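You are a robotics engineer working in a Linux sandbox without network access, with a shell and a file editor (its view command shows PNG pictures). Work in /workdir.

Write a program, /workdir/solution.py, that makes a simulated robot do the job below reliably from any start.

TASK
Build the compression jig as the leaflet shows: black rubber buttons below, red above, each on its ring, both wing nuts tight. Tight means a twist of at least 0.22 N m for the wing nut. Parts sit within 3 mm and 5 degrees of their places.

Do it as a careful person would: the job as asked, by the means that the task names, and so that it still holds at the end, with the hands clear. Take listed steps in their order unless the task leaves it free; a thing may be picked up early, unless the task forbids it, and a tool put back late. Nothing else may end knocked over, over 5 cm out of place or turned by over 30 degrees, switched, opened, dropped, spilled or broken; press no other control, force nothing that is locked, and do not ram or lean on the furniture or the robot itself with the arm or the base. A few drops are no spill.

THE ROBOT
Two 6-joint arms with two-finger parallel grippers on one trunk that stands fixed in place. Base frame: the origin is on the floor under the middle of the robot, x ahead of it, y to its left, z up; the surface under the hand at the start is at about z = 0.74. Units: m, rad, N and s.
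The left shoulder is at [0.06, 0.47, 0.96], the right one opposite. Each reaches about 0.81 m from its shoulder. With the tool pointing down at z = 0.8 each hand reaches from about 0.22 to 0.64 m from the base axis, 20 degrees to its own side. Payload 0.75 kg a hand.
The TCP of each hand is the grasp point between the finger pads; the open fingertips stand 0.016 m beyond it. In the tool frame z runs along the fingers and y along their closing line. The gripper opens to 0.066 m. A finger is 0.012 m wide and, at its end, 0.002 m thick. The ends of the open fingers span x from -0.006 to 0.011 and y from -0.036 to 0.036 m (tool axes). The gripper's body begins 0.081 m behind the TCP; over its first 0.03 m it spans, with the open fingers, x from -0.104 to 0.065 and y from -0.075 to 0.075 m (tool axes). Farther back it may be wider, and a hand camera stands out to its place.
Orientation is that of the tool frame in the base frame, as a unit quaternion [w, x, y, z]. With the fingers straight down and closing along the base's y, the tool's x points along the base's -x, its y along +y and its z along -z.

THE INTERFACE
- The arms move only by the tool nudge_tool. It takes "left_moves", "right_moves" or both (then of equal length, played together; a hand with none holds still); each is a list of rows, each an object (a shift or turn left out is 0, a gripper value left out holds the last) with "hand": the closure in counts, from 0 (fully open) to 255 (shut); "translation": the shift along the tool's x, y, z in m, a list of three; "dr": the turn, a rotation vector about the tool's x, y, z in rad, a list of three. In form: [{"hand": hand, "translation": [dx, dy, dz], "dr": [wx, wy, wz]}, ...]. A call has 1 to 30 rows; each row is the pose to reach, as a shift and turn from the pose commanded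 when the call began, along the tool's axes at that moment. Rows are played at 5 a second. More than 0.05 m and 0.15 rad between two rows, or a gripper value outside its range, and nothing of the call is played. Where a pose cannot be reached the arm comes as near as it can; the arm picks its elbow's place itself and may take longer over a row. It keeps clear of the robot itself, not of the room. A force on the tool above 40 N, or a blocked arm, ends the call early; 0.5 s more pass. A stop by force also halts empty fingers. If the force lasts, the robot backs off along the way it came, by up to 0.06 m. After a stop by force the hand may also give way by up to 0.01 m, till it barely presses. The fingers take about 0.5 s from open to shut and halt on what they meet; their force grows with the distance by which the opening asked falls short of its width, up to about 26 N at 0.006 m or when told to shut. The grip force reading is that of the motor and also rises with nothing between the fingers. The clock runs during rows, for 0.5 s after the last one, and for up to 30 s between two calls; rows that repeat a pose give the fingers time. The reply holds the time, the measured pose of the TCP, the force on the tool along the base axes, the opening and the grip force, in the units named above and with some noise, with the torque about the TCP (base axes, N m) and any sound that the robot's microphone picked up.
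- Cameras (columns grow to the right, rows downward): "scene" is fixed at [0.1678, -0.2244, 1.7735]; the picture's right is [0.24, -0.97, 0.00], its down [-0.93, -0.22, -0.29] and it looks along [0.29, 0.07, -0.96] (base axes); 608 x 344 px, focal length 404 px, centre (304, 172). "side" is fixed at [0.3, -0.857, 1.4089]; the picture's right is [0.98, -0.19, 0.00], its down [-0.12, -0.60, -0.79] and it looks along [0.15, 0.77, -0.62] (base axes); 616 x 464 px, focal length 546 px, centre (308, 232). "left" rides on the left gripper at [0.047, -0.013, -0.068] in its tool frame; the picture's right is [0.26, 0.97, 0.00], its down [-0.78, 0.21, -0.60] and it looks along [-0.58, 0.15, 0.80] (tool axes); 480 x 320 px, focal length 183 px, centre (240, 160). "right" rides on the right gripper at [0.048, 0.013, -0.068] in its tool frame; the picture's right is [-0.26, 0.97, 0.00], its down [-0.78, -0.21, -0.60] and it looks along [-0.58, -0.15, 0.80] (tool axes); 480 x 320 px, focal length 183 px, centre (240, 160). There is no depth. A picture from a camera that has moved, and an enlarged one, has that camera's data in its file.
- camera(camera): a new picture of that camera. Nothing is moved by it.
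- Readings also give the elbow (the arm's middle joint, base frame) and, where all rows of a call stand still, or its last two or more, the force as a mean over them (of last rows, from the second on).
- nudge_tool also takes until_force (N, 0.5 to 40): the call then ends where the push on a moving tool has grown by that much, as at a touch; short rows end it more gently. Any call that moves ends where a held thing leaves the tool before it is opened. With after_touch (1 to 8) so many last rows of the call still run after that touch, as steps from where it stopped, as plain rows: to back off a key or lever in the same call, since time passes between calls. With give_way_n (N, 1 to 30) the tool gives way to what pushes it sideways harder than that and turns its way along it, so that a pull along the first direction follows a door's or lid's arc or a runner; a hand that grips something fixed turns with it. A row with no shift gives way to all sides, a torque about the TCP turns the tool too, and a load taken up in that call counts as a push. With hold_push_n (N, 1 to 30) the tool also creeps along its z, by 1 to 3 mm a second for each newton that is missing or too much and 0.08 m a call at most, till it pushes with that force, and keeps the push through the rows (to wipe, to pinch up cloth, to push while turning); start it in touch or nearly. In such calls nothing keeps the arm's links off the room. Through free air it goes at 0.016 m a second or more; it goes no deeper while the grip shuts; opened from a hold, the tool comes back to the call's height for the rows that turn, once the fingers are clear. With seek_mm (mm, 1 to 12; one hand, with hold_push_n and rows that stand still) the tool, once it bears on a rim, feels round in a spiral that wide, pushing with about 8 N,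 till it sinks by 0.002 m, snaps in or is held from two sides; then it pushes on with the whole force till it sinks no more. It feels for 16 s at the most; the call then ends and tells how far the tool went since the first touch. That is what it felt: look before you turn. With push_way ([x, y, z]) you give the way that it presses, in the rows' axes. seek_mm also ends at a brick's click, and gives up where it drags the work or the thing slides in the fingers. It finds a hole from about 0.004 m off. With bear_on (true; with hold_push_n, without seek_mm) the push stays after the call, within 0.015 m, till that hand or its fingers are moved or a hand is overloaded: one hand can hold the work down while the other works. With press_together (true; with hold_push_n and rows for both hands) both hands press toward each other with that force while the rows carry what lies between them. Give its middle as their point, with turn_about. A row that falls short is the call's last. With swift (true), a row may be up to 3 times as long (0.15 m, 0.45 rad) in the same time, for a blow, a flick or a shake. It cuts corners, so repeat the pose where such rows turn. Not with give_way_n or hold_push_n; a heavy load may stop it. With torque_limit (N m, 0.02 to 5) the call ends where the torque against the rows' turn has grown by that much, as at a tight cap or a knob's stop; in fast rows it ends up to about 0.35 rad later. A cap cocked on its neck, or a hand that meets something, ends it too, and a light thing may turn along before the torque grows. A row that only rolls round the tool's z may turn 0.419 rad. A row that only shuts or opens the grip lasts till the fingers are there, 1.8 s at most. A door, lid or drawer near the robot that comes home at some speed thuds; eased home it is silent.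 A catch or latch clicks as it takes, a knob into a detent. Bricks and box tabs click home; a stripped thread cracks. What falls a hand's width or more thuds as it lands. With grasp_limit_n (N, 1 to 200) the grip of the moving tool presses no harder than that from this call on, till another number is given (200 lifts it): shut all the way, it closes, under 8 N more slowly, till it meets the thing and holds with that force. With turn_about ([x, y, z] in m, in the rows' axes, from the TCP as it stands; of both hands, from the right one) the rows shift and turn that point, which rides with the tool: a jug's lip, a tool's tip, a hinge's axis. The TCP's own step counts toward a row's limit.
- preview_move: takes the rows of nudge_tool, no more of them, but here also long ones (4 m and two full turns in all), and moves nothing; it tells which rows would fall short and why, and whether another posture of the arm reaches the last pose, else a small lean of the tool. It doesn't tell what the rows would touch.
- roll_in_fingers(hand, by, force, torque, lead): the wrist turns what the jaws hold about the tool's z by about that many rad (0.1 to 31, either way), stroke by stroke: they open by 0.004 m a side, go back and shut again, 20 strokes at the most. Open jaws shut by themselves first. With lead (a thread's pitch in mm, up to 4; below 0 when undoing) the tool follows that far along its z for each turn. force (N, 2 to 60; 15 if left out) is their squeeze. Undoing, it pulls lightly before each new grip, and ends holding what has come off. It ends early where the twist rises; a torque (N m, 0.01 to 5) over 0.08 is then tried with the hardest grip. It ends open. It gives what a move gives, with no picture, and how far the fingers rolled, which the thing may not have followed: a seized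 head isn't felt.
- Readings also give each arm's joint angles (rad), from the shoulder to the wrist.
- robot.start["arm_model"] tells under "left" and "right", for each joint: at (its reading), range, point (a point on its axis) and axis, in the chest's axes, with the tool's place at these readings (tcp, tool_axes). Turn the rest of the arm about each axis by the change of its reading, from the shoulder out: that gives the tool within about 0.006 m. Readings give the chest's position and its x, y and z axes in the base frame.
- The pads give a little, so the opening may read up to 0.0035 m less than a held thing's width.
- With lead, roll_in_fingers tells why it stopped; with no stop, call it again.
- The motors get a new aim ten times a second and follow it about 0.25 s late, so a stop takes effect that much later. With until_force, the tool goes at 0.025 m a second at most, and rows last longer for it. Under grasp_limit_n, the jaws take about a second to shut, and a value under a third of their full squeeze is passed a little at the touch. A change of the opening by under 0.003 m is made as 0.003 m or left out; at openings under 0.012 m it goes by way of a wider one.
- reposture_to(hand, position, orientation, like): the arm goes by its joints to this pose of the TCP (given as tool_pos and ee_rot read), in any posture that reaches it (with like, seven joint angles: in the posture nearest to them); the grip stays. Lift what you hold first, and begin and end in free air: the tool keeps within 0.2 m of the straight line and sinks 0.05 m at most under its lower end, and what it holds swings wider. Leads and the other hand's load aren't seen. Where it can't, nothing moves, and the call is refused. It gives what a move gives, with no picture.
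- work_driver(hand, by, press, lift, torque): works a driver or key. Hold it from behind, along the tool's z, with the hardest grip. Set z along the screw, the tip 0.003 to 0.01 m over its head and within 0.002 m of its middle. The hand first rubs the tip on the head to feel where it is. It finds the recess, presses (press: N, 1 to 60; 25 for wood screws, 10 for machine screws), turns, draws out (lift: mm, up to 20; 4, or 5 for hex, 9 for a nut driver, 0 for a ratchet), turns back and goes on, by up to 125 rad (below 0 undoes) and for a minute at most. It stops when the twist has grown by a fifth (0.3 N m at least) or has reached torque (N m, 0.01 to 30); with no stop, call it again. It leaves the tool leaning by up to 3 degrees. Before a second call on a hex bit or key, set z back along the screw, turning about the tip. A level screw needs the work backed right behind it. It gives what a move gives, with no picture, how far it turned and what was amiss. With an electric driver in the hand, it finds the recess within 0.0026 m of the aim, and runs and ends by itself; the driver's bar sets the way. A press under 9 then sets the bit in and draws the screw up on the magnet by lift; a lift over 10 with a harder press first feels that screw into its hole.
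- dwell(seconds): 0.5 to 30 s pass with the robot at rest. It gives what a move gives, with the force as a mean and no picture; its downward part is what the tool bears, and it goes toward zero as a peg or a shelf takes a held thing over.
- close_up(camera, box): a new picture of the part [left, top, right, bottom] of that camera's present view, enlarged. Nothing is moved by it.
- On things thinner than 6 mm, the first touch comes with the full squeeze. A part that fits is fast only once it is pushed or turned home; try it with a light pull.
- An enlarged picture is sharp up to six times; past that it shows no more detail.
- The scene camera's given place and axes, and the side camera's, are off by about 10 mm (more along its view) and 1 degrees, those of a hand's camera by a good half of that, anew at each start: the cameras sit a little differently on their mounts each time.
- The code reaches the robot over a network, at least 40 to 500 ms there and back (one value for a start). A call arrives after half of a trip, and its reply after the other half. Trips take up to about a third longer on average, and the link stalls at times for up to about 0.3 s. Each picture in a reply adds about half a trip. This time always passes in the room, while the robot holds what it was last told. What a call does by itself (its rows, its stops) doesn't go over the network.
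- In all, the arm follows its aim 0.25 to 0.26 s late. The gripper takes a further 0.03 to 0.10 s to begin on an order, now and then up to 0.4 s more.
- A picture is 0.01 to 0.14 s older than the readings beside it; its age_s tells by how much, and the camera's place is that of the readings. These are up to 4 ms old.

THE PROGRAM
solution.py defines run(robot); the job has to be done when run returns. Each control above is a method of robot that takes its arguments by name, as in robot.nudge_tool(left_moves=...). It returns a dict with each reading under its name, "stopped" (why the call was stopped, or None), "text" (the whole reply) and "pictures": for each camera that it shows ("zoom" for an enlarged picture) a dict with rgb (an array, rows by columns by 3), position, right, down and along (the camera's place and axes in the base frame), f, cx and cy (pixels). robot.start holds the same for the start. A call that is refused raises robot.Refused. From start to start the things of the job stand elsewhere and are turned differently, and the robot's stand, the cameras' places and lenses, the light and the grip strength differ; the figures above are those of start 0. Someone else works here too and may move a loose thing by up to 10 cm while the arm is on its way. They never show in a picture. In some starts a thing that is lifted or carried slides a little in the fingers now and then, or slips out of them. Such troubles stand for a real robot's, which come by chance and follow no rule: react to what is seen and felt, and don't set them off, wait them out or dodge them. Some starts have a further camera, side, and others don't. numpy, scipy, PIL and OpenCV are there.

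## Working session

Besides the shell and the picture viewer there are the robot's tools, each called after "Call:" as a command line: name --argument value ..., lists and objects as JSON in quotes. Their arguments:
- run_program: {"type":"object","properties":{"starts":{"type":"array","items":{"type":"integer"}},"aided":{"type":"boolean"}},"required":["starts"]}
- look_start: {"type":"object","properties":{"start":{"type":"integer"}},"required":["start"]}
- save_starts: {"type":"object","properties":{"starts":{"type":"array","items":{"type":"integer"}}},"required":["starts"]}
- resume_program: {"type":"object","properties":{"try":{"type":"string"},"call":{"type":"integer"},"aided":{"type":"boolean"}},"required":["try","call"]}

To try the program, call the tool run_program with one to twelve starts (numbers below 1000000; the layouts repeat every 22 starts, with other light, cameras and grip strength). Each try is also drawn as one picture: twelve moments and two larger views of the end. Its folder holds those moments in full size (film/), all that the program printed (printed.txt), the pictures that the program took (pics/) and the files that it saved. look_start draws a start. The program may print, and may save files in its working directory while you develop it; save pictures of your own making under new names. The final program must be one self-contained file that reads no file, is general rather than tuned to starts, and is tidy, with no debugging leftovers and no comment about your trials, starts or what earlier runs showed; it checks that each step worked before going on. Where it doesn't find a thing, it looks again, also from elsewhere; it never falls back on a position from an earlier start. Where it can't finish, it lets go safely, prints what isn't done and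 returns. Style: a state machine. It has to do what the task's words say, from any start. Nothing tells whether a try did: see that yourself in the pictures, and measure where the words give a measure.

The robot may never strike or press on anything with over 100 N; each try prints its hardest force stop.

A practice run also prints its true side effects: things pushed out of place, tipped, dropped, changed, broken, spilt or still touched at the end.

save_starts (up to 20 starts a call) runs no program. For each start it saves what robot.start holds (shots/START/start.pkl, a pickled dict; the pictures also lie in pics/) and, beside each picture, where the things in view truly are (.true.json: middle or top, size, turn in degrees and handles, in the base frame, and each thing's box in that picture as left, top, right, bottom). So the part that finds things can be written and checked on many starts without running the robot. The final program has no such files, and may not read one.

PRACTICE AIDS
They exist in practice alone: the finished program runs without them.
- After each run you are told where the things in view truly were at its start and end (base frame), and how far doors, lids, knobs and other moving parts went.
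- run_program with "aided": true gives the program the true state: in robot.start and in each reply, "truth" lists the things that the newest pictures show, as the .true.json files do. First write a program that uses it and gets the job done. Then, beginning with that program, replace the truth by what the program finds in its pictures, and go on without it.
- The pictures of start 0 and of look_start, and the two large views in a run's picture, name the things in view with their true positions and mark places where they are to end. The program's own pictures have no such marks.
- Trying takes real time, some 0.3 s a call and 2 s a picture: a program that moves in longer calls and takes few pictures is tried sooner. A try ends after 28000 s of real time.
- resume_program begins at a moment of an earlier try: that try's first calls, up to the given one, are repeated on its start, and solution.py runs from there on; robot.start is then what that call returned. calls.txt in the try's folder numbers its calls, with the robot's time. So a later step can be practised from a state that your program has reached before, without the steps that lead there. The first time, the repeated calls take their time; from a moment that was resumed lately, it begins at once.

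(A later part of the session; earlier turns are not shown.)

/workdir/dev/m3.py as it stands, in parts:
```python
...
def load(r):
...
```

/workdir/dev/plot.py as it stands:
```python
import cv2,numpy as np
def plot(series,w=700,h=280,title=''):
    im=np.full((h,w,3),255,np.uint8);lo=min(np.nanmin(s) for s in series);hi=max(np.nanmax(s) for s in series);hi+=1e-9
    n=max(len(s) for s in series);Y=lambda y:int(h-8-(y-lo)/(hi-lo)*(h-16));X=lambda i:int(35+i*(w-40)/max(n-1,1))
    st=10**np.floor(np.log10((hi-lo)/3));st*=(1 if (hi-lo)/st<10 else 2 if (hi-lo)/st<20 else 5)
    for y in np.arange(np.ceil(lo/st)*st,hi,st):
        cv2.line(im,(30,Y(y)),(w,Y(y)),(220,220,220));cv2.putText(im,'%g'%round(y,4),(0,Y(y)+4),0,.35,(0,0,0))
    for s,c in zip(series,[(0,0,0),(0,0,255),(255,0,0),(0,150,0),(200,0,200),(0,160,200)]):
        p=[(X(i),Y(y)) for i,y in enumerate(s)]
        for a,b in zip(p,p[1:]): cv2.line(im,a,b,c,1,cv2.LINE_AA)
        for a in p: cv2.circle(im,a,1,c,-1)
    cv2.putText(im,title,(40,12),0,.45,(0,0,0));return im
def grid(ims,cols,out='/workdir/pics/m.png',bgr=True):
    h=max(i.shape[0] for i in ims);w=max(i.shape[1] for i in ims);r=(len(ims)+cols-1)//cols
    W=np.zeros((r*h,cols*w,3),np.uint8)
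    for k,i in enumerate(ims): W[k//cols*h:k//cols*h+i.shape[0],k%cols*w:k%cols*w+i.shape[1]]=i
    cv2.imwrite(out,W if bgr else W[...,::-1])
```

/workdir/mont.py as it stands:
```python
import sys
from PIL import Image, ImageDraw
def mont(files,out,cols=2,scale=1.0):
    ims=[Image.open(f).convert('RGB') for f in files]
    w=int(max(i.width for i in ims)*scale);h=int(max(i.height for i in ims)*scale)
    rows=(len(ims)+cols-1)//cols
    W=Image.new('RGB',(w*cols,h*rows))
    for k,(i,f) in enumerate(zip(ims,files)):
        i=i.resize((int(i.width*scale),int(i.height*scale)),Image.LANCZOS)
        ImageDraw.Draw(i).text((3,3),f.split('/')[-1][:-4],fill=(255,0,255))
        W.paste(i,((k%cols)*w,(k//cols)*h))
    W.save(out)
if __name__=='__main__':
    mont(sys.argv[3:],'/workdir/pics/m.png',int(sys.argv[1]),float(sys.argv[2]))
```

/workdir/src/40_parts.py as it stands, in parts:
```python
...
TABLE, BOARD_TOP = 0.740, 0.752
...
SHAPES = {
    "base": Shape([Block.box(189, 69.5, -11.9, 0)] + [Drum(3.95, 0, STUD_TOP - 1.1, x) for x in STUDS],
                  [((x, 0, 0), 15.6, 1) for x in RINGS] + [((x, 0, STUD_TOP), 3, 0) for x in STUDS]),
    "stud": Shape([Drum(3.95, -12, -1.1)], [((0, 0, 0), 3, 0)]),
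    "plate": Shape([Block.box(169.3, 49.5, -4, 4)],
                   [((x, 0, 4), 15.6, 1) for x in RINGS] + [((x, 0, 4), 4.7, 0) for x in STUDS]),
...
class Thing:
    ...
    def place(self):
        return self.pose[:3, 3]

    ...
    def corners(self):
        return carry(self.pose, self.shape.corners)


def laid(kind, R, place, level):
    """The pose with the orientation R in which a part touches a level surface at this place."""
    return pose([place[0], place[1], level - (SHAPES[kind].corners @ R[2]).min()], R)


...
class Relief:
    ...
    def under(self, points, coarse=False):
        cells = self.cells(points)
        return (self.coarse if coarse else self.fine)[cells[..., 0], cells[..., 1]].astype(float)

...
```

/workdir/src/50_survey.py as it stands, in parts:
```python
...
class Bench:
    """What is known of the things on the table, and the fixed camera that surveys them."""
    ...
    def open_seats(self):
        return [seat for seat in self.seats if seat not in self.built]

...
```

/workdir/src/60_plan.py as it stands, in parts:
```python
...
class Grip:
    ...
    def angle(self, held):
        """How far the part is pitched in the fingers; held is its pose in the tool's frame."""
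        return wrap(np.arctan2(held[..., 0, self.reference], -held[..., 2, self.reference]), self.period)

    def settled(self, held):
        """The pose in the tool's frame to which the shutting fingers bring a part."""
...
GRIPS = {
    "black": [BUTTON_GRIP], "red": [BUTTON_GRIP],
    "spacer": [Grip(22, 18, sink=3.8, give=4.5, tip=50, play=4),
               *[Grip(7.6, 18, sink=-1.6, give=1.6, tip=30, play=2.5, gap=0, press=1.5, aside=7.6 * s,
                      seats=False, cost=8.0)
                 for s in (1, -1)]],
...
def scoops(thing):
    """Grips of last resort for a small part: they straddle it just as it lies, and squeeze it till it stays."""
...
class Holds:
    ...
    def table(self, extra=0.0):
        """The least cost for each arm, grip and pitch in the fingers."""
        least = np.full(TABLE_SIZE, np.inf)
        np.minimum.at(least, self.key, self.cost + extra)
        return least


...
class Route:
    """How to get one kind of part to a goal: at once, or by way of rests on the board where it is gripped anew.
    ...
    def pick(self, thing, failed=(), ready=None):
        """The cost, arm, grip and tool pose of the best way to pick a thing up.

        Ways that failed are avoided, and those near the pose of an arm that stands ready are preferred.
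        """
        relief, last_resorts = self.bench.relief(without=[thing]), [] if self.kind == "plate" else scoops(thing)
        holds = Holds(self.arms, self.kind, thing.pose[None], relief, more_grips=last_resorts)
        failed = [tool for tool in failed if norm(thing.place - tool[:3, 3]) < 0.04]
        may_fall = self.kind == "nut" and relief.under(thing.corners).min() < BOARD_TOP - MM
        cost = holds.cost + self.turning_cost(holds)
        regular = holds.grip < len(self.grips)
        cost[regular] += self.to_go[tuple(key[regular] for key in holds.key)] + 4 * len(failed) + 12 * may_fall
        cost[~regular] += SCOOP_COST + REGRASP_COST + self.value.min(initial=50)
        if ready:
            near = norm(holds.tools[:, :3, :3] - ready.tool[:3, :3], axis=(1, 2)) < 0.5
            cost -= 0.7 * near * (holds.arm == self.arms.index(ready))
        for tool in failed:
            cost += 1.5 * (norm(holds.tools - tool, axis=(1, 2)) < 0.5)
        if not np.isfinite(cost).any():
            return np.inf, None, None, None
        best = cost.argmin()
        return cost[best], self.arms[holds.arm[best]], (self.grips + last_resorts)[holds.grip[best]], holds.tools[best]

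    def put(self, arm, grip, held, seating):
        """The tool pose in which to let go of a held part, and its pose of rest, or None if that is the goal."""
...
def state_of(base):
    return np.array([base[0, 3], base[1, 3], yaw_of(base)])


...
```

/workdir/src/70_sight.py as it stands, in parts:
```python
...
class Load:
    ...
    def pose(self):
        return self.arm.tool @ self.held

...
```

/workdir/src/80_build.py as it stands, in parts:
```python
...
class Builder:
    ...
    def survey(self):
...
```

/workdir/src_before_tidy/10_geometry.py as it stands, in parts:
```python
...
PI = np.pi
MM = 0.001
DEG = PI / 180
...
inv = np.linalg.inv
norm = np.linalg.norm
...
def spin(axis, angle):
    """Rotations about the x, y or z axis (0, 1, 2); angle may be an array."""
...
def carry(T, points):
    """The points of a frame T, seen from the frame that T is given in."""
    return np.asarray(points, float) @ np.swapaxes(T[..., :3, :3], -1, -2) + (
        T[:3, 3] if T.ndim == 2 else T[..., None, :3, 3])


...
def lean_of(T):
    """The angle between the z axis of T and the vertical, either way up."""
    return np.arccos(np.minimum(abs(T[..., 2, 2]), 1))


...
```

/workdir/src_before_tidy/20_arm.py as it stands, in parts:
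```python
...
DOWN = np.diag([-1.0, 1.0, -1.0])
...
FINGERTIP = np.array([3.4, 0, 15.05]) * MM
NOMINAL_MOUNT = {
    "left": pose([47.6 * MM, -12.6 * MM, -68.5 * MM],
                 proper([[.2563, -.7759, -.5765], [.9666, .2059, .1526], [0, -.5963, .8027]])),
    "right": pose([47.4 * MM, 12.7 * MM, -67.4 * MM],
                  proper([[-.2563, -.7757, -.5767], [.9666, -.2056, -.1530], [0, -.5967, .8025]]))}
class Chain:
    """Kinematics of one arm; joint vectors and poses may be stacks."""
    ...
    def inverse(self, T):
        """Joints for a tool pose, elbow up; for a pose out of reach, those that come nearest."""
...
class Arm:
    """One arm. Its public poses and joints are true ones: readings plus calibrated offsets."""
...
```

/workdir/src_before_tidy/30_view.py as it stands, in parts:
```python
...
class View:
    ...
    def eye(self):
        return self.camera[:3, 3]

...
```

View /workdir/pics/m.png

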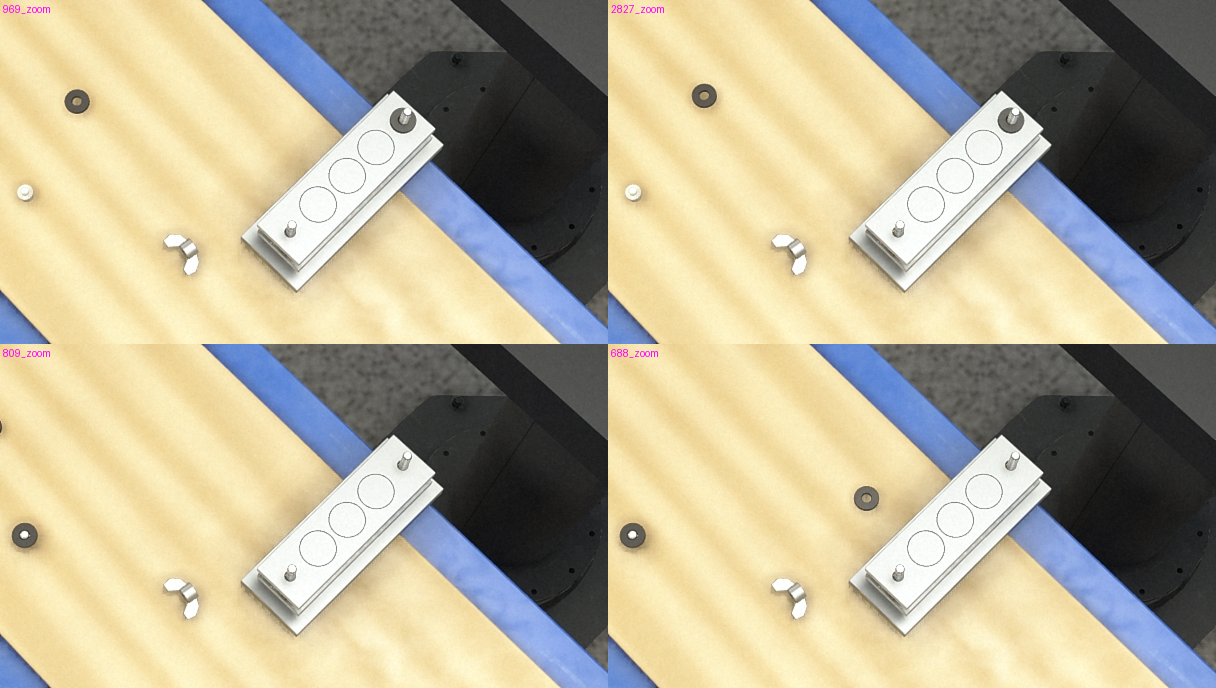

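```bash
cd /workdir && cat dev/t_survey.py | head -50; cat dev/mock.py | head -40
```

```text
exec(open('/workdir/dev/lib.py').read())
import time
class Fake:
    def __init__(s,D): s.D=D; s.k=0
    def camera(s,camera): s.k=0; return dict(pictures=dict(scene=s.D['wide']))
    def close_up(s,camera,box): s.k+=1; return dict(pictures=dict(zoom=s.D['tiles'][s.k-1]))
KIND=dict(brass='spacer',thick='washer',red='red',black='black',wing='nut',pressure='plate',compression='base')
def bench_of(f):
    D=pickle.load(open(f,'rb')); b=Bench(Fake(D)); b.survey(None)
    t=[t for t in D['truth'] if 'base' in t['name']][0]
    b.register(pose([*t['centre'][:2],BASE_TOP],spin(2,yaw_of(b.base.pose)-yaw_of(b.board.pose))))
    return b,D
if __name__=='__main__':
  for f in sorted(glob.glob('runs/01[67]_start*/data.pkl')):
    s=f.split('start')[1].split('/')[0]
    if len(sys.argv)>1 and s not in sys.argv[1:]: continue
    t0=time.time(); b,D=bench_of(f); out=[]; errs=[]
    for t in D['truth']:
        k=KIND[t['name'].split()[0]]
        if k=='base': continue
        c=[x for x in b.loose if x.kind==k]
        if not c: out.append(('MISS',k)); continue
        x=min(c,key=lambda x:norm(x.place-t['centre'])); e=(x.place-t['centre'])*1e3; tl=min(t['tilt'],180-t['tilt']); errs.append(e)
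        if norm(e)>5 or abs(lean_of(x.pose)/DEG-tl)>12: out.append((k,t['centre'],t['tilt'],e.round(0).tolist(),round(lean_of(x.pose)/DEG)))
    L=b.fixtures[0]
    print(s,'%.1fs'%(time.time()-t0),len(b.loose),np.median(np.abs(errs),0).round(1),'leaf',(L.place[:2]*1e3).round(),round(yaw_of(L.pose)/DEG),'nuts',[((x.place[:2]*1e3).round().tolist(),round(lean_of(x.pose)/DEG)) for x in b.loose if x.kind=='nut'],out)
    b.robot=None; pickle.dump(b,open(f'dev/bench{s}.pkl','wb'))
"""Runs the state machine from a snapshot on an ideal robot with blind, trusting vision: finds Python errors and planning dead ends."""
exec(open('/workdir/dev/lib.py').read())
import time,traceback
class Mock:
    class Refused(Exception): pass
    def __init__(s,b): s.b=b; s.t=0; s.q={a.side:a.read.copy() for a in b.arms}; s.cmd={a.side:a.chain.forward(a.read) for a in b.arms}; s.w={'left':.066,'right':.066}; s.turned=0; s.calls=0
    def reply(s,stopped=None):
        r=dict(stopped=stopped,time=s.t,text=''); s.calls+=1
        for a in s.b.arms:
            h=a.side; q=s.q[h]; T=a.chain.forward(q); x,y,z,w=Rotation.from_matrix(T[:3,:3]).as_quat()
            r.update({h+'_tool_pos':T[:3,3],h+'_ee_rot':[w,x,y,z],h+'_joint angles':np.insert(q,2,0),h+'_grip_width':s.w[h],h+'_wrist_torque':[0,0,getattr(s,'tz',0.)],h+'_wrist_force':[0,0,0]})
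        return r
    def nudge_tool(s,left_moves=None,right_moves=None,**k):
        h='left' if left_moves else 'right'; rows=left_moves or right_moves; c=Chain(h); assert len(rows)<=30; prev=np.eye(4); lim=3 if k.get('swift') else 1
        for r in rows:
            S=pose(r['translation'],rot_exp(r['dr'])); d=difference(S,prev); assert norm(d[:3])<=.05*lim and norm(d[3:])<=.15*lim,d; prev=S
        s.cmd[h]=s.cmd[h]@S; s.q[h]=c.inverse(s.cmd[h]); s.t+=.2*len(rows)+.8
        w=.066*(1-rows[-1]['hand']/255); s.w[h]=w if w>.001 else s.width
        s.tz=0.
        if hasattr(s,'seat') and w<.001 and abs(rot_log(S[:3,:3])[2])>.01:
            s.seat.pose[2,3]-=abs(rot_log(S[:3,:3])[2])*.0002; s.tz=.15+.6*(s.seat.corners[:,2].min()<.0452)
        return s.reply()
    def reposture_to(s,hand,position,orientation,like):
        w,x,y,z=orientation; s.cmd[hand]=pose(position,Rotation.from_quat([x,y,z,w]).as_matrix()); s.q[hand]=Chain(hand).inverse(s.cmd[hand]); return s.reply()
    def close_up(s,camera,box): return dict(pictures=dict(zoom=PIC))
    def camera(s,camera): return dict(pictures={camera:PIC})
    def dwell(s,seconds): return s.reply()
PIC=dict(rgb=np.zeros((320,480,3),np.uint8),f=183.,cx=240,cy=160)
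def _fit(s,sights,start,*a,**k): s.pose,s.support,s.count,s.information=start,1.,99,np.eye(6)*1e7
Fit.__init__=_fit; View.search=lambda *a,**k:[]; Slack.learn=lambda *a:None; Slack.lag=lambda *a:np.zeros(6)
Builder.sight_loose=lambda *a:1.0; Bench.survey=lambda *a:None; Bench.slab=property(lambda s:s.board,lambda s,v:None)
log=[]
def hook(name,f):
    g=getattr(Builder,name)
    def h(b,*a,**k): f(b,*a,**k); return g(b,*a,**k)
    h.__name__=name; setattr(Builder,name,h)
hook('take',lambda b,arm,grip,tool,t,*a:(setattr(b.robot,'width',grip.width-.001),log.append('%s:%s%d%+d'%(t.kind[:2],arm.side[0].upper(),GRIPS[t.kind].index(grip) if grip in GRIPS[t.kind] else 9,round(np.arcsin(tool[2,0])/DEG)))))
hook('drag',lambda b:(setattr(b.robot,'width',.008),log.append('DRAG')))
hook('screw',lambda b:(setattr(b.robot,'width',.0152),setattr(b.robot,'seat',b.slack_nuts()[0]),log.append('SCREW')))
hook('set_down',lambda b:log.append('~'+('%.0f(%.0f)'%(lean_of(b.planned@b.load.held)/DEG,lean_of(b.planned)/DEG) if b.load.kind=='nut' else '')))
```

```bash
cd /workdir && cat dev/lib.py | head -20; cat > dev/replay.py <<'E'
exec(open('/workdir/dev/lib.py').read())
import json, time
from PIL import Image
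def pic(run, n, cam='zoom'):
    p = 'runs/%s/pics/%03d_%s' % (run, n, cam); d = json.load(open(p + '.json')); d['rgb'] = np.array(Image.open(p + '.png').convert('RGB')); return d
class Replay:
    def __init__(s, run): s.run = run
    def at(s, n): s.n = n; return s
    def camera(s, camera): s.k = s.n; return dict(pictures=dict(scene=pic(s.run, s.n, 'scene')))
    def close_up(s, camera, box): s.k += 1; return dict(pictures=dict(zoom=pic(s.run, s.k)))
def fake_arms():
    arms = []
    for side in ('left', 'right'):
        a = Arm.__new__(Arm); a.side, a.chain, a.offsets, a.mount = side, Chain(side), np.zeros(6), NOMINAL_MOUNT[side]
        a.read = a.chain.inverse(pose([0.22, -0.66 * a.chain.sign, 0.95], spin(2, -50 * DEG * a.chain.sign) @ DOWN)); arms.append(a)
    return arms
E
cat > /tmp/r1.py <<'E'
exec(open('/workdir/dev/replay.py').read())
R = Replay('032_start115'); b = Bench(R.at(9)); b.survey(None); print(state_of(b.base.pose), state_of(b.board.pose))
for nb in (13,):
  b.built = b.seats[:nb]; R.at(967); b.survey(None)
  print(state_of(b.base.pose), [(t.kind, t.place.round(3)) for t in b.loose])
  arms = fake_arms()
  for flip in (0, 1):
    base = b.base.pose @ pose(R=spin(2, PI * flip)); b.base.pose = base
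    goal = base @ b.open_seats()[0].pose; print('goal', goal[:3, 3])
    r = Route(arms, b, 'washer', goal, np.random.default_rng(0))
    print('ends', len(r.ends.cost), sorted({(a, round(g / DEG)) : 0 for a, g in zip(r.ends.arm, r.ends.angle)}), r.ends.table()[:, 0].min(1))
    t = [t for t in b.loose if t.kind == 'washer'][0]
    c, arm, grip, tool = r.pick(t); print(c, arm.side, grip in GRIPS['washer'], lean_of(tool) / DEG)
    held = grip.settled(inv(tool) @ t.pose); print(grip.angle(held) / DEG, r.put(arm, grip, held, True)[1])
pickle.dump((b.__dict__.update(robot=None), b)[1], open('/tmp/b115.pkl', 'wb'))
E
python /tmp/r1.py
```

```text
import glob,sys,pickle
sys.path.insert(0,'/workdir/dev')
for _f in sorted(glob.glob('/workdir/src/*.py')): exec(compile(open(_f).read(),_f,'exec'))
from plot import plot,grid
np.set_printoptions(precision=2,suppress=True,linewidth=170)
def mkview(v): return View(dict(rgb=v[0],f=v[2],cx=v[3][0]+.5,cy=v[3][1]+.5),v[1])
def draw(v,items,s=1.5,others=(),text=None,crop=None):
    im=cv2.resize(v.rgb,None,fx=s,fy=s,interpolation=cv2.INTER_CUBIC).copy()
    for (shape,T),c in zip(items,[(255,0,0),(0,200,0),(0,0,255),(255,0,255)]*9):
        for u in v.outline(shape,T,others,gap=4)[1]: cv2.circle(im,tuple(int(x) for x in (u+.5)*s),1,c,-1)
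    if text: cv2.putText(im,text,(4,14),0,.5,(255,0,255),1)
    return im
import json,os
from PIL import Image
class Rec: pass
def load_views(run, pick=lambda name: True):
    out=[]; pics=[(f,json.load(open(f))) for f in sorted(glob.glob(f'/workdir/runs/{run}/pics/*_zoom.json'),key=lambda f:int(os.path.basename(f).split('_')[0]))]; k=0
    for call,name,cam,f,centre,Ts,truth,others,tool,width,base in pickle.load(open(f'/workdir/runs/{run}/views.pkl','rb')):
        j=k
        while j<len(pics) and not(abs(pics[j][1]['f']-f)<.06 and abs(pics[j][1]['cx']-.5-centre[0])<.06 and abs(pics[j][1]['cy']-.5-centre[1])<.06): j+=1
[ 0.46 -0.03  0.01] [ 0.5  -0.09 -0.  ]
[ 0.38 -0.05  0.01] [('washer', array([ 0.49, -0.28,  0.76])), ('nut', array([ 0.52, -0.11,  0.76])), ('nut', array([ 0.63, -0.4 ,  0.76]))]
goal [ 0.45 -0.05  0.81]
ends 346 [(np.int64(0), -55), (np.int64(0), -50), (np.int64(0), -45), (np.int64(0), -40), (np.int64(0), -35), (np.int64(0), -30), (np.int64(0), -25), (np.int64(0), -20), (np.int64(0), 20), (np.int64(0), 25), (np.int64(0), 30), (np.int64(0), 35), (np.int64(1), -55), (np.int64(1), -50), (np.int64(1), -45), (np.int64(1), -40), (np.int64(1), -35), (np.int64(1), -30), (np.int64(1), -25), (np.int64(1), -20), (np.int64(1), -15), (np.int64(1), -10), (np.int64(1), -5), (np.int64(1), 0), (np.int64(1), 5), (np.int64(1), 10), (np.int64(1), 15), (np.int64(1), 20), (np.int64(1), 25), (np.int64(1), 30), (np.int64(1), 35)] [1.25 0.56]
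0.6154699316515722 right True 0.0
-0.1255976412448723 None
goal [ 0.31 -0.05  0.81]
ends 538 [(np.int64(0), -55), (np.int64(0), -50), (np.int64(0), -45), (np.int64(0), -40), (np.int64(0), -35), (np.int64(0), -30), (np.int64(0), -25), (np.int64(0), -20), (np.int64(0), -15), (np.int64(0), -10), (np.int64(0), -5), (np.int64(0), 0), (np.int64(0), 5), (np.int64(0), 10), (np.int64(0), 15), (np.int64(0), 20), (np.int64(0), 25), (np.int64(0), 30), (np.int64(0), 35), (np.int64(1), -55), (np.int64(1), -50), (np.int64(1), -45), (np.int64(1), -40), (np.int64(1), -35), (np.int64(1), -30), (np.int64(1), -25), (np.int64(1), -20), (np.int64(1), -15), (np.int64(1), -10), (np.int64(1), -5), (np.int64(1), 0), (np.int64(1), 5), (np.int64(1), 10), (np.int64(1), 15), (np.int64(1), 20), (np.int64(1), 25), (np.int64(1), 30), (np.int64(1), 35)] [0.58 0.56]
0.6077266084244384 right True 0.0
-0.1255976412448723 None
```

```bash
cd /workdir && cat > /tmp/r2.py <<'E'
exec(open('/workdir/dev/replay.py').read())
b = pickle.load(open('/tmp/b115.pkl', 'rb')); arms = fake_arms()
for t in b.loose + b.seats + [b.base, b.board] + b.fixtures: t.shape = SHAPES[t.kind]
goal = b.base.pose @ b.open_seats()[0].pose
r = Route(arms, b, 'washer', goal, np.random.default_rng(0))
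t = [t for t in b.loose if t.kind == 'washer'][0]
for dz in (0.5, 0, -0.5, -1, -1.5, -2.5):
    t.pose = laid('washer', np.eye(3), t.place, BOARD_TOP + dz * MM)
    c, arm, grip, tool = r.pick(t); print(dz, round(c, 2), arm and arm.side, grip in GRIPS['washer'], tool is not None and round((carry(tool, FINGERTIP)[2] - BOARD_TOP) * 1e3, 1))
E
python /tmp/r2.py; grep -h "loose " runs/03[01]*/trace.txt runs/02[89]*/trace.txt 2>/dev/null | grep -E "spacer|black|red" | grep "tilt0/0" | sed -E 's/.*trust[0-9.]+ \[([^]]*)\].*/\1/' | awk '{print $NF}' | awk '$1>753 && $1<762 {printf "%.0f\n", $1}' | sort | uniq -c
```

```text
0.5 0.89 right True 0.8
0 1.16 right True 0.8
-0.5 1.44 right True 0.8
-1 13.63 right False 0.4
-1.5 13.8 right False 0.4
-2.5 inf None False False
      6 757
     10 758
```

```bash
cd /workdir && python - <<'E'
import re
p='src/60_plan.py'; s=open(p).read()
s=s.replace('''        Ways that failed are avoided, and those near the pose of an arm that stands ready are preferred.
        """
        relief, last_resorts = self.bench.relief(without=[thing]), [] if self.kind == "plate" else scoops(thing)
''','''        Ways that failed are avoided, and those near the pose of an arm that stands ready are preferred.
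        Where the thing is seen to lie lower than its ground, the ground is taken to be that much lower.
        """
        relief, last_resorts = self.bench.relief(without=[thing]), [] if self.kind == "plate" else scoops(thing)
        may_fall = self.kind == "nut" and relief.under(thing.corners).min() < BOARD_TOP - MM
        if self.kind != "nut":
            relief.fine -= np.clip(relief.under(thing.corners).min() - thing.corners[:, 2].min(), 0, 3 * MM)
''')
s=s.replace('''        failed = [tool for tool in failed if norm(thing.place - tool[:3, 3]) < 0.04]
        may_fall = self.kind == "nut" and relief.under(thing.corners).min() < BOARD_TOP - MM
''','''        failed = [tool for tool in failed if norm(thing.place - tool[:3, 3]) < 0.04]
''')
open(p,'w').write(s)
E
python /tmp/r2.py; sed -n 1,295p src/30_view.py
```

```text
0.5 0.89 right True 0.8
0 1.16 right True 0.8
-0.5 1.23 right True 0.3
-1 1.29 right True -0.2
-1.5 1.35 right True -0.7
-2.5 1.48 right True -1.7


# ---------------------------------------------------------------- shapes

SKIN = 0.12 * MM


def straight(a, b, spacing):
    """Points and tangents along a straight edge."""
    count = int(norm(b - a) / spacing) + 1
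    return np.c_[a + (b - a) * (np.arange(count)[:, None] + 0.5) / count, np.tile(unit(b - a), (count, 1))]


def circle(centre, radius, spacing):
    """Points and tangents round a level circle."""
    count = max(int(2 * PI * radius / spacing), 16)
    R = spin(2, np.arange(count) * 2 * PI / count)
    return np.c_[centre + radius * R[..., 0], R[..., 1]]


class Drum:
    """An upright cylinder, perhaps with a bore."""

    def __init__(self, radius, low, high, x=0.0, bore=0.0):
        self.radius, self.low, self.high, self.bore = radius * MM, low * MM, high * MM, bore * MM
        self.foot = np.array([x * MM, 0, 0])
        self.corners = np.vstack([circle(self.foot + UP * z, self.radius, 1)[:, :3] for z in (self.low, self.high)])

    def edges(self, eye, spacing):
        found = [circle(self.foot + UP * z, self.radius, spacing) for z in (self.low, self.high)]
        if self.bore:
            found += [circle(self.foot + UP * z, self.bore, spacing) for z in (self.low, self.high)]
        to_eye = (eye - self.foot) * [1, 1, 0]
        if norm(to_eye) > self.radius:
            half = np.arccos(self.radius / norm(to_eye))
            for R in spin(2, [half, -half]):
                side = self.foot + self.radius * R @ unit(to_eye)
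                found.append(straight(side + UP * self.low, side + UP * self.high, spacing))
        return np.vstack(found)

    def hides(self, eye, points):
        start, rays = eye - self.foot, points - eye + 1e-12
        a, b = (rays[:, :2] ** 2).sum(1), rays[:, :2] @ start[:2]
        root = np.sqrt(np.maximum(b * b - a * (start[:2] @ start[:2] - (self.radius - SKIN) ** 2), 0))
        caps = (np.array([[self.low + SKIN], [self.high - SKIN]]) - start[2]) / rays[:, 2]
        enter = np.maximum(np.maximum((-b - root) / a, caps.min(0)), 0)
        return enter < np.minimum(np.minimum((-b + root) / a, caps.max(0)), 1)


class Block:
    """A convex solid between two polygons with matching corners."""

    def __init__(self, first, second):
        first, second = np.array(first, float) * MM, np.array(second, float) * MM
        self.corners = np.vstack([first, second])
        self.faces = np.unique(ConvexHull(self.corners).equations.round(9), axis=0)
        self.lines = [pair for a, b in ((first, np.roll(first, 1, 0)), (second, np.roll(second, 1, 0)),
                                        (first, second)) for pair in zip(a, b)]

    @staticmethod
    def box(length, width, low, high, middle=0.0):
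        corners = np.array([[1, 1], [-1, 1], [-1, -1], [1, -1]]) * [length / 2, width / 2] + [middle, 0]
        return Block(np.c_[corners, [low] * 4], np.c_[corners, [high] * 4])

    def edges(self, eye, spacing):
        return np.vstack([straight(a, b, spacing) for a, b in self.lines])

    def hides(self, eye, points):
        slope = (points - eye) @ self.faces[:, :3].T + 1e-15
        crossing = -(self.faces[:, :3] @ eye + self.faces[:, 3] + SKIN) / slope
        return np.where(slope < 0, crossing, 0).max(1) < np.where(slope > 0, crossing, 1).min(1).clip(None, 1)


class Shape:
    """Solids, with circles drawn on them (centre, radius, whether a dark line) and loose lines."""

    def __init__(self, solids, circles=(), lines=()):
        self.solids, self.circles, self.lines = solids, circles, lines
        self.corners = np.vstack([s.corners for s in solids] + [np.array(line) for line in lines])
        self.radius = norm(self.corners, axis=1).max()

    def hides(self, eye, points):
        hidden = np.zeros(len(points), bool)
        for solid in self.solids:
            hidden |= solid.hides(eye, points)
        return hidden

    def outline(self, eye, spacing):
        """Rows of point, tangent and dark-line flag for all the edges that the eye can see."""
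        found = [(s.edges(eye, spacing), 0) for s in self.solids]
        found += [(straight(a, b, spacing), 0) for a, b in self.lines]
        found += [(circle(np.array(c) * MM, r * MM, spacing), dark) for c, r, dark in self.circles]
        rows = np.vstack([np.c_[edge, np.full(len(edge), dark)] for edge, dark in found])
        return rows[~self.hides(eye, rows[:, :3])]


def finger_shapes(width):
    """The fingers at this opening: the edges that the hand camera sees, and solids that hide things."""
    lines, solids = [], []
    for mirror in (np.array([1, 1, 1]), np.array([1, -1, 1])):
        y = width / MM / 2 + 0.44
        near, far = np.array([-1.6, y, 15.05]), np.array([8.4, y, 15.05])
        outer = far + [0, 1.6, 0]
        chain = [near + 50 * np.array([-.363, .101, -1]), near, far, outer, outer + 34 * np.array([.191, .462, -1])]
        lines += [(a * mirror * MM, b * mirror * MM) for a, b in zip(chain, chain[1:])]
        tip = np.array([[-2.3, y - 0.8, 15.6], [9.1, y - 0.8, 15.6], [9.1, y + 2.4, 15.6], [-2.3, y + 2.4, 15.6]])
        root = np.array([[-25, y + 5, -45], [21, y + 5, -45], [21, y + 31, -45], [-25, y + 31, -45]])
        solids.append(Block(tip * mirror, root * mirror))
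    return Shape([], lines=lines), Shape(solids)


# ---------------------------------------------------------------- pictures

def zoom_box(wide, centre, radius):
    """The part of a camera's whole picture that holds a ball, given in the camera's frame."""
    rows, columns = wide["rgb"].shape[:2]
    depth = max(centre[2], 0.02)
    u, v = wide["f"] * centre[:2] / depth + [wide["cx"], wide["cy"]]
    half = np.clip(wide["f"] * radius * norm(centre) / depth ** 2, rows / 11, rows / 2)
    wide_half = half * columns / rows
    u, v = np.clip(u, wide_half, columns - wide_half), np.clip(v, half, rows - half)
    return [int(u - wide_half), int(v - half), int(u + wide_half), int(v + half)]


def sample(image, pixels):
    flat = pixels.astype(np.float32).reshape(len(pixels), -1, 2)
    values = cv2.remap(image, flat[..., 0], flat[..., 1], cv2.INTER_LINEAR, borderMode=cv2.BORDER_REPLICATE)
    return values.reshape(pixels.shape[:-1] + image.shape[2:])


class View:
    """A picture, the pose of its camera and the things (shape, pose) that may hide others in it."""

    def __init__(self, picture, camera, blockers=()):
        self.rgb, self.camera, self.blockers = picture["rgb"], camera, list(blockers)
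        self.f, self.centre = picture["f"], np.array([picture["cx"], picture["cy"]]) - 0.5
        self.size = np.array(self.rgb.shape[1::-1])
        self.log = cv2.GaussianBlur(np.log(self.rgb.astype(np.float32) + 25), (0, 0), 0.7)
        self.maps = {}

    @property
    def eye(self):
        return self.camera[:3, 3]

    def pixels(self, points):
        local = (points - self.eye) @ self.camera[:3, :3]
        return local[..., :2] / np.maximum(local[..., 2:], 1e-3) * self.f + self.centre

    def ray(self, pixel):
        return self.camera[:3, :3] @ np.r_[(pixel - self.centre) / self.f, 1]

    def pixel_size(self, point):
        return max((point - self.eye) @ self.camera[:3, 2], 0.03) / self.f

    def hit(self, pixel, level):
        """Where the ray through a pixel meets a level plane."""
        ray = self.ray(pixel)
        return self.eye + ray * (level - self.eye[2]) / ray[2]

    def inside(self, pixels, border=3):
        return ((pixels > border) & (pixels < self.size - 1 - border)).all(-1)

    def hidden(self, points, others=()):
        hidden = np.zeros(len(points), bool)
        for shape, T in self.blockers + list(others):
            back = inv(T)
            hidden |= shape.hides(carry(back, self.eye), carry(back, points))
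        return hidden

    def outline(self, shape, T, others=(), gap=5):
        """The visible edges of a shape: points on it, their pixels, normals and dark-line flags."""
        spacing = max(gap * self.pixel_size(T[:3, 3]), shape.radius / 40)
        rows = shape.outline(carry(inv(T), self.eye), spacing)
        points = carry(T, rows[:, :3])
        pixels = self.pixels(points)
        along = unit(self.pixels(points + 1e-4 * rows[:, 3:6] @ T[:3, :3].T) - pixels)
        keep = self.inside(pixels) & ~self.hidden(points, others)
        return rows[keep, :3], pixels[keep], (along[:, ::-1] * [1, -1])[keep], rows[keep, 6] > 0

    def share_seen(self, shape, T, others):
        """The share of a shape's outline that is in the picture and not hidden."""
        points = carry(T, shape.outline(carry(inv(T), self.eye), shape.radius / 5)[:, :3])
        return np.mean(self.inside(self.pixels(points), 15) & ~self.hidden(points, others))

    def nearest_edges(self, pixels, normals, dark, reach):
        """For each pixel the offset along its normal to the best edge nearby, and whether there is one."""
        offsets = np.arange(-2 * np.ceil(reach) - 4, 2 * np.ceil(reach) + 5) / 2
        strip = sample(self.log, pixels[:, None] + normals[:, None] * offsets[:, None])
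        grey = strip.mean(-1)
        line = 2 * np.maximum(np.minimum(grey[:, 8:], grey[:, :-8]) - grey[:, 4:-4], 0)
        strength = np.where(dark[:, None], line, norm(strip[:, 6:-2] - strip[:, 2:-6], axis=-1))
        offsets = offsets[4:-4]
        peaks = np.zeros_like(strength)
        middle = strength[:, 1:-1]
        peaks[:, 1:-1] = middle * (middle >= strength[:, 2:]) * (middle >= strength[:, :-2])
        best = (np.sqrt(peaks) * np.exp(-0.5 * (offsets / (0.8 * reach)) ** 2)).argmax(1)
        top = peaks[np.arange(len(best)), best]
        weights = np.maximum(strength - 0.6 * top[:, None], 0) * (abs(offsets - offsets[best, None]) < 1.6)
        return (weights * offsets).sum(1) / (weights.sum(1) + 1e-9), top > 0.05

    def edge_maps(self, shrink):
        """How much like an edge each place looks, for eight directions of the normal."""
        if shrink not in self.maps:
            small = cv2.GaussianBlur(self.log, (0, 0), 0.4 * shrink)[::shrink, ::shrink]
            dy, dx = np.gradient(small, axis=(0, 1))
            maps = np.array([norm(dx * np.cos(a) + dy * np.sin(a), axis=-1) for a in np.arange(8) * PI / 8])
            maps = np.maximum(maps - 1.2 * np.roll(maps, 4, 0), 0).astype(np.float32)
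            self.maps[shrink] = np.array([cv2.GaussianBlur(m / (m + 0.06), (0, 0), 0.7) for m in maps])
        return self.maps[shrink]

    def search(self, shape, guesses, reach, others=(), level=True, shrink=None):
        """Slides each guessed pose over the picture by up to reach (m); returns (score, pose), best first."""
        size = self.pixel_size(guesses[0][:3, 3])
        shrink = shrink or int(np.clip(shape.radius / size / 22, 1, 4))
        span = int(min(reach / size, 400) / shrink) + 1
        maps = np.pad(self.edge_maps(shrink), ((0, 0), (span, span + 1), (span, span + 1)), constant_values=0.08)
        found = []
        for T in guesses:
            _, pixels, normals, _ = self.outline(shape, T, others, gap=2 * shrink + 1)
            if len(pixels) < 12:
                continue
            bins = np.round(np.arctan2(normals[:, 1], normals[:, 0]) / PI * 8).astype(int) % 8
            votes = sum(maps[k, v:v + 2 * span + 1, u:u + 2 * span + 1]
                        for k, (u, v) in zip(bins, np.round(pixels / shrink).astype(int)))
            v, u = np.unravel_index(votes.argmax(), votes.shape)
            to_thing = T[:3, 3] - self.eye
            ray = self.ray(self.pixels(T[:3, 3]) + shrink * (np.array([u, v]) - span))
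            way = UP if level else self.camera[:3, 2]
            if (to_thing @ way) * (ray @ way) > 0:
                found.append((votes.max() / (len(pixels) + 15),
                              shifted(T, ray * (to_thing @ way) / (ray @ way) - to_thing)))
        return sorted(found, key=lambda entry: -entry[0])


class Fit:
    """The pose at which a shape's edges lie best on the edges in some views.

    sights holds (view, shape, other things); spread says how far (m, rad) the pose may stray from anchor.
    """

    def __init__(self, sights, start, spread, anchor=None, reaches=(8, 5, 3, 2)):
        anchor = start if anchor is None else anchor
        self.task = sights, spread, anchor
        prior = np.diag(1 / np.asarray(spread, float) ** 2)
        self.pose, self.support, self.count, self.information = start, 0.0, 0, np.zeros((6, 6))
        for reach in reaches:
            matches = [m for m in (self.match(*sight, reach) for sight in sights) if m]
            if not matches:
                return
            found = np.concatenate([m[4] for m in matches])
            for _ in range(3):
                miss, J = map(np.concatenate, zip(*[self.misses(*m[:4]) for m in matches]))
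                weights = found / (1 + (miss / (0.22 * reach)) ** 2) * min(1, 40 * len(matches) / len(miss)) / 0.16
                self.information = J.T @ (J * weights[:, None])
                pull = J.T @ (weights * miss) + prior @ difference(self.pose, anchor)
                self.pose = twisted(self.pose, -np.linalg.solve(self.information + prior, pull))
            self.count = len(miss)
            tolerance = max(1.2, 0.25 * MM / sights[0][0].pixel_size(self.pose[:3, 3]))
            self.support = float(np.mean(found * np.clip(1.5 - 0.75 * abs(miss) / tolerance, 0, 1)))

    @property
    def trust(self):
        """The share of the shape's edges that were found, marked down where few of them are in view."""
        return self.support * self.count / (self.count + 6)

    @property
    def evidence(self):
        """For weighing poses against each other: one that hides its edges gains nothing by it."""
        return self.count * (self.support - 0.4)

    def shaken(self):
        """This fit, or a better one close by: a fit may lock on the wrong one of two close edges."""
        sights, spread, anchor = self.task
        size, best = sights[0][1].radius, self
        jolts = np.diag(np.minimum([1.5 * MM] * 3 + [3 * MM / size] * 3, spread))[[0, 1, 3, 4, 5]]
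        for _ in range(2):
            if 0.3 < best.trust < 0.8:
                starts = [twisted(best.pose, jolt) for jolt in np.vstack([np.zeros(6), jolts, -jolts])]
                best = max([best] + [Fit(sights, T, spread, anchor, (6, 4, 3, 2)) for T in starts],
                           key=lambda fit: fit.evidence)
        return best

    def match(self, view, shape, others, reach):
        points, pixels, normals, dark = view.outline(shape, self.pose, others)
        if len(points) < 8:
            return None
        offsets, found = view.nearest_edges(pixels, normals, dark, reach)
        return view, points, pixels + normals * offsets[:, None], normals, found

    def misses(self, view, points, targets, normals):
        arms = points @ self.pose[:3, :3].T
        local = (arms + self.pose[:3, 3] - view.eye) @ view.camera[:3, :3]
        flat = local[:, :2] / local[:, 2:]
        slope = np.c_[normals, -(normals * flat).sum(1)] * view.f / local[:, 2:] @ view.camera[:3, :3].T
        return ((flat * view.f + view.centre - targets) * normals).sum(1), np.c_[slope, np.cross(arms, slope)]
```

```bash
cd /workdir && cat runs/032_start125/printed.txt | cut -c1-200; python mont.py 3 0.8 runs/032_start125/pics/55[2-7]_zoom.png runs/032_start125/pics/58[2-7]_zoom.png
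```

```text
setback in fetch: the spacer is not there
setback in seat: the left arm was stopped: stopped in row 4 (left hand): the force on the tool passed its limit at 44 N (the readings are from after the stop); the commanded pose is now the measured o
setback in recover: the left arm was stopped: stopped in row 6 (left hand): the force on the tool passed its limit at 40 N (the readings are from after the stop); the commanded pose is now the measure
setback in recover: the left arm was stopped: stopped in row 6 (left hand): the force on the tool passed its limit at 40 N (the readings are from after the stop); the commanded pose is now the measure
setback in recover: the left arm was stopped: stopped in row 3 (left hand): the force on the tool passed its limit at 40 N (the readings are from after the stop); the commanded pose is now the measure
setback in recover: the left arm was stopped: stopped in row 5 (left hand): the force on the tool passed its limit at 40 N (the readings are from after the stop); the commanded pose is now the measure
setback in recover: the left arm was stopped: stopped in row 3 (left hand): the force on the tool passed its limit at 40 N (the readings are from after the stop); the commanded pose is now the measure
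setback in recover: the left arm was stopped: stopped in row 5 (left hand): the force on the tool passed its limit at 40 N (the readings are from after the stop); the commanded pose is now the measure
setback in recover: the left arm was stopped: stopped in row 6 (left hand): the force on the tool passed its limit at 40 N (the readings are from after the stop); the commanded pose is now the measure
setback in seat: the left arm was stopped: stopped in row 4 (left hand): the force on the tool passed its limit at 47 N (the readings are from after the stop); the commanded pose is now the measured o
setback in recover: the left arm was stopped: stopped in row 7 (left hand): the force on the tool passed its limit at 40 N (the readings are from after the stop); the commanded pose is now the measure
setback in recover: the left arm was stopped: stopped in row 6 (left hand): the force on the tool passed its limit at 40 N (the readings are from after the stop); the commanded pose is now the measure
setback in recover: the left arm was stopped: stopped in row 3 (left hand): the force on the tool passed its limit at 40 N (the readings are from after the stop); the commanded pose is now the measure
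setback in recover: the left arm was stopped: stopped in row 5 (left hand): the force on the tool passed its limit at 40 N (the readings are from after the stop); the commanded pose is now the measure
setback in recover: the left arm was stopped: stopped in row 5 (left hand): the force on the tool passed its limit at 40 N (the readings are from after the stop); the commanded pose is now the measure
setback in recover: the left arm was stopped: stopped in row 5 (left hand): the force on the tool passed its limit at 40 N (the readings are from after the stop); the commanded pose is now the measure
setback in recover: the left arm was stopped: stopped in row 3 (left hand): the force on the tool passed its limit at 40 N (the readings are from after the stop); the commanded pose is now the measure
setback in recover: the left arm was stopped: stopped in row 6 (left hand): the force on the tool passed its limit at 40 N (the readings are from after the stop); the commanded pose is now the measure
setback in recover: the left arm was stopped: stopped in row 3 (left hand): the force on the tool passed its limit at 40 N (the readings are from after the stop); the commanded pose is now the measure
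setback in recover: the left arm was stopped: stopped in row 3 (left hand): the force on the tool passed its limit at 40 N (the readings are from after the stop); the commanded pose is now the measure
setback in recover: the left arm was stopped: stopped in row 3 (left hand): the force on the tool passed its limit at 40 N (the readings are from after the stop); the commanded pose is now the measure
setback in recover: the left arm was stopped: stopped in row 7 (left hand): the force on the tool passed its limit at 40 N (the readings are from after the stop); the commanded pose is now the measure
setback in recover: the left arm was stopped: stopped in row 3 (left hand): the force on the tool passed its limit at 40 N (the readings are from after the stop); the commanded pose is now the measure
setback in fetch: the fingers have missed the nut
setback in fetch: the fingers have missed the nut
the jig is built and both wing nuts are tight
```

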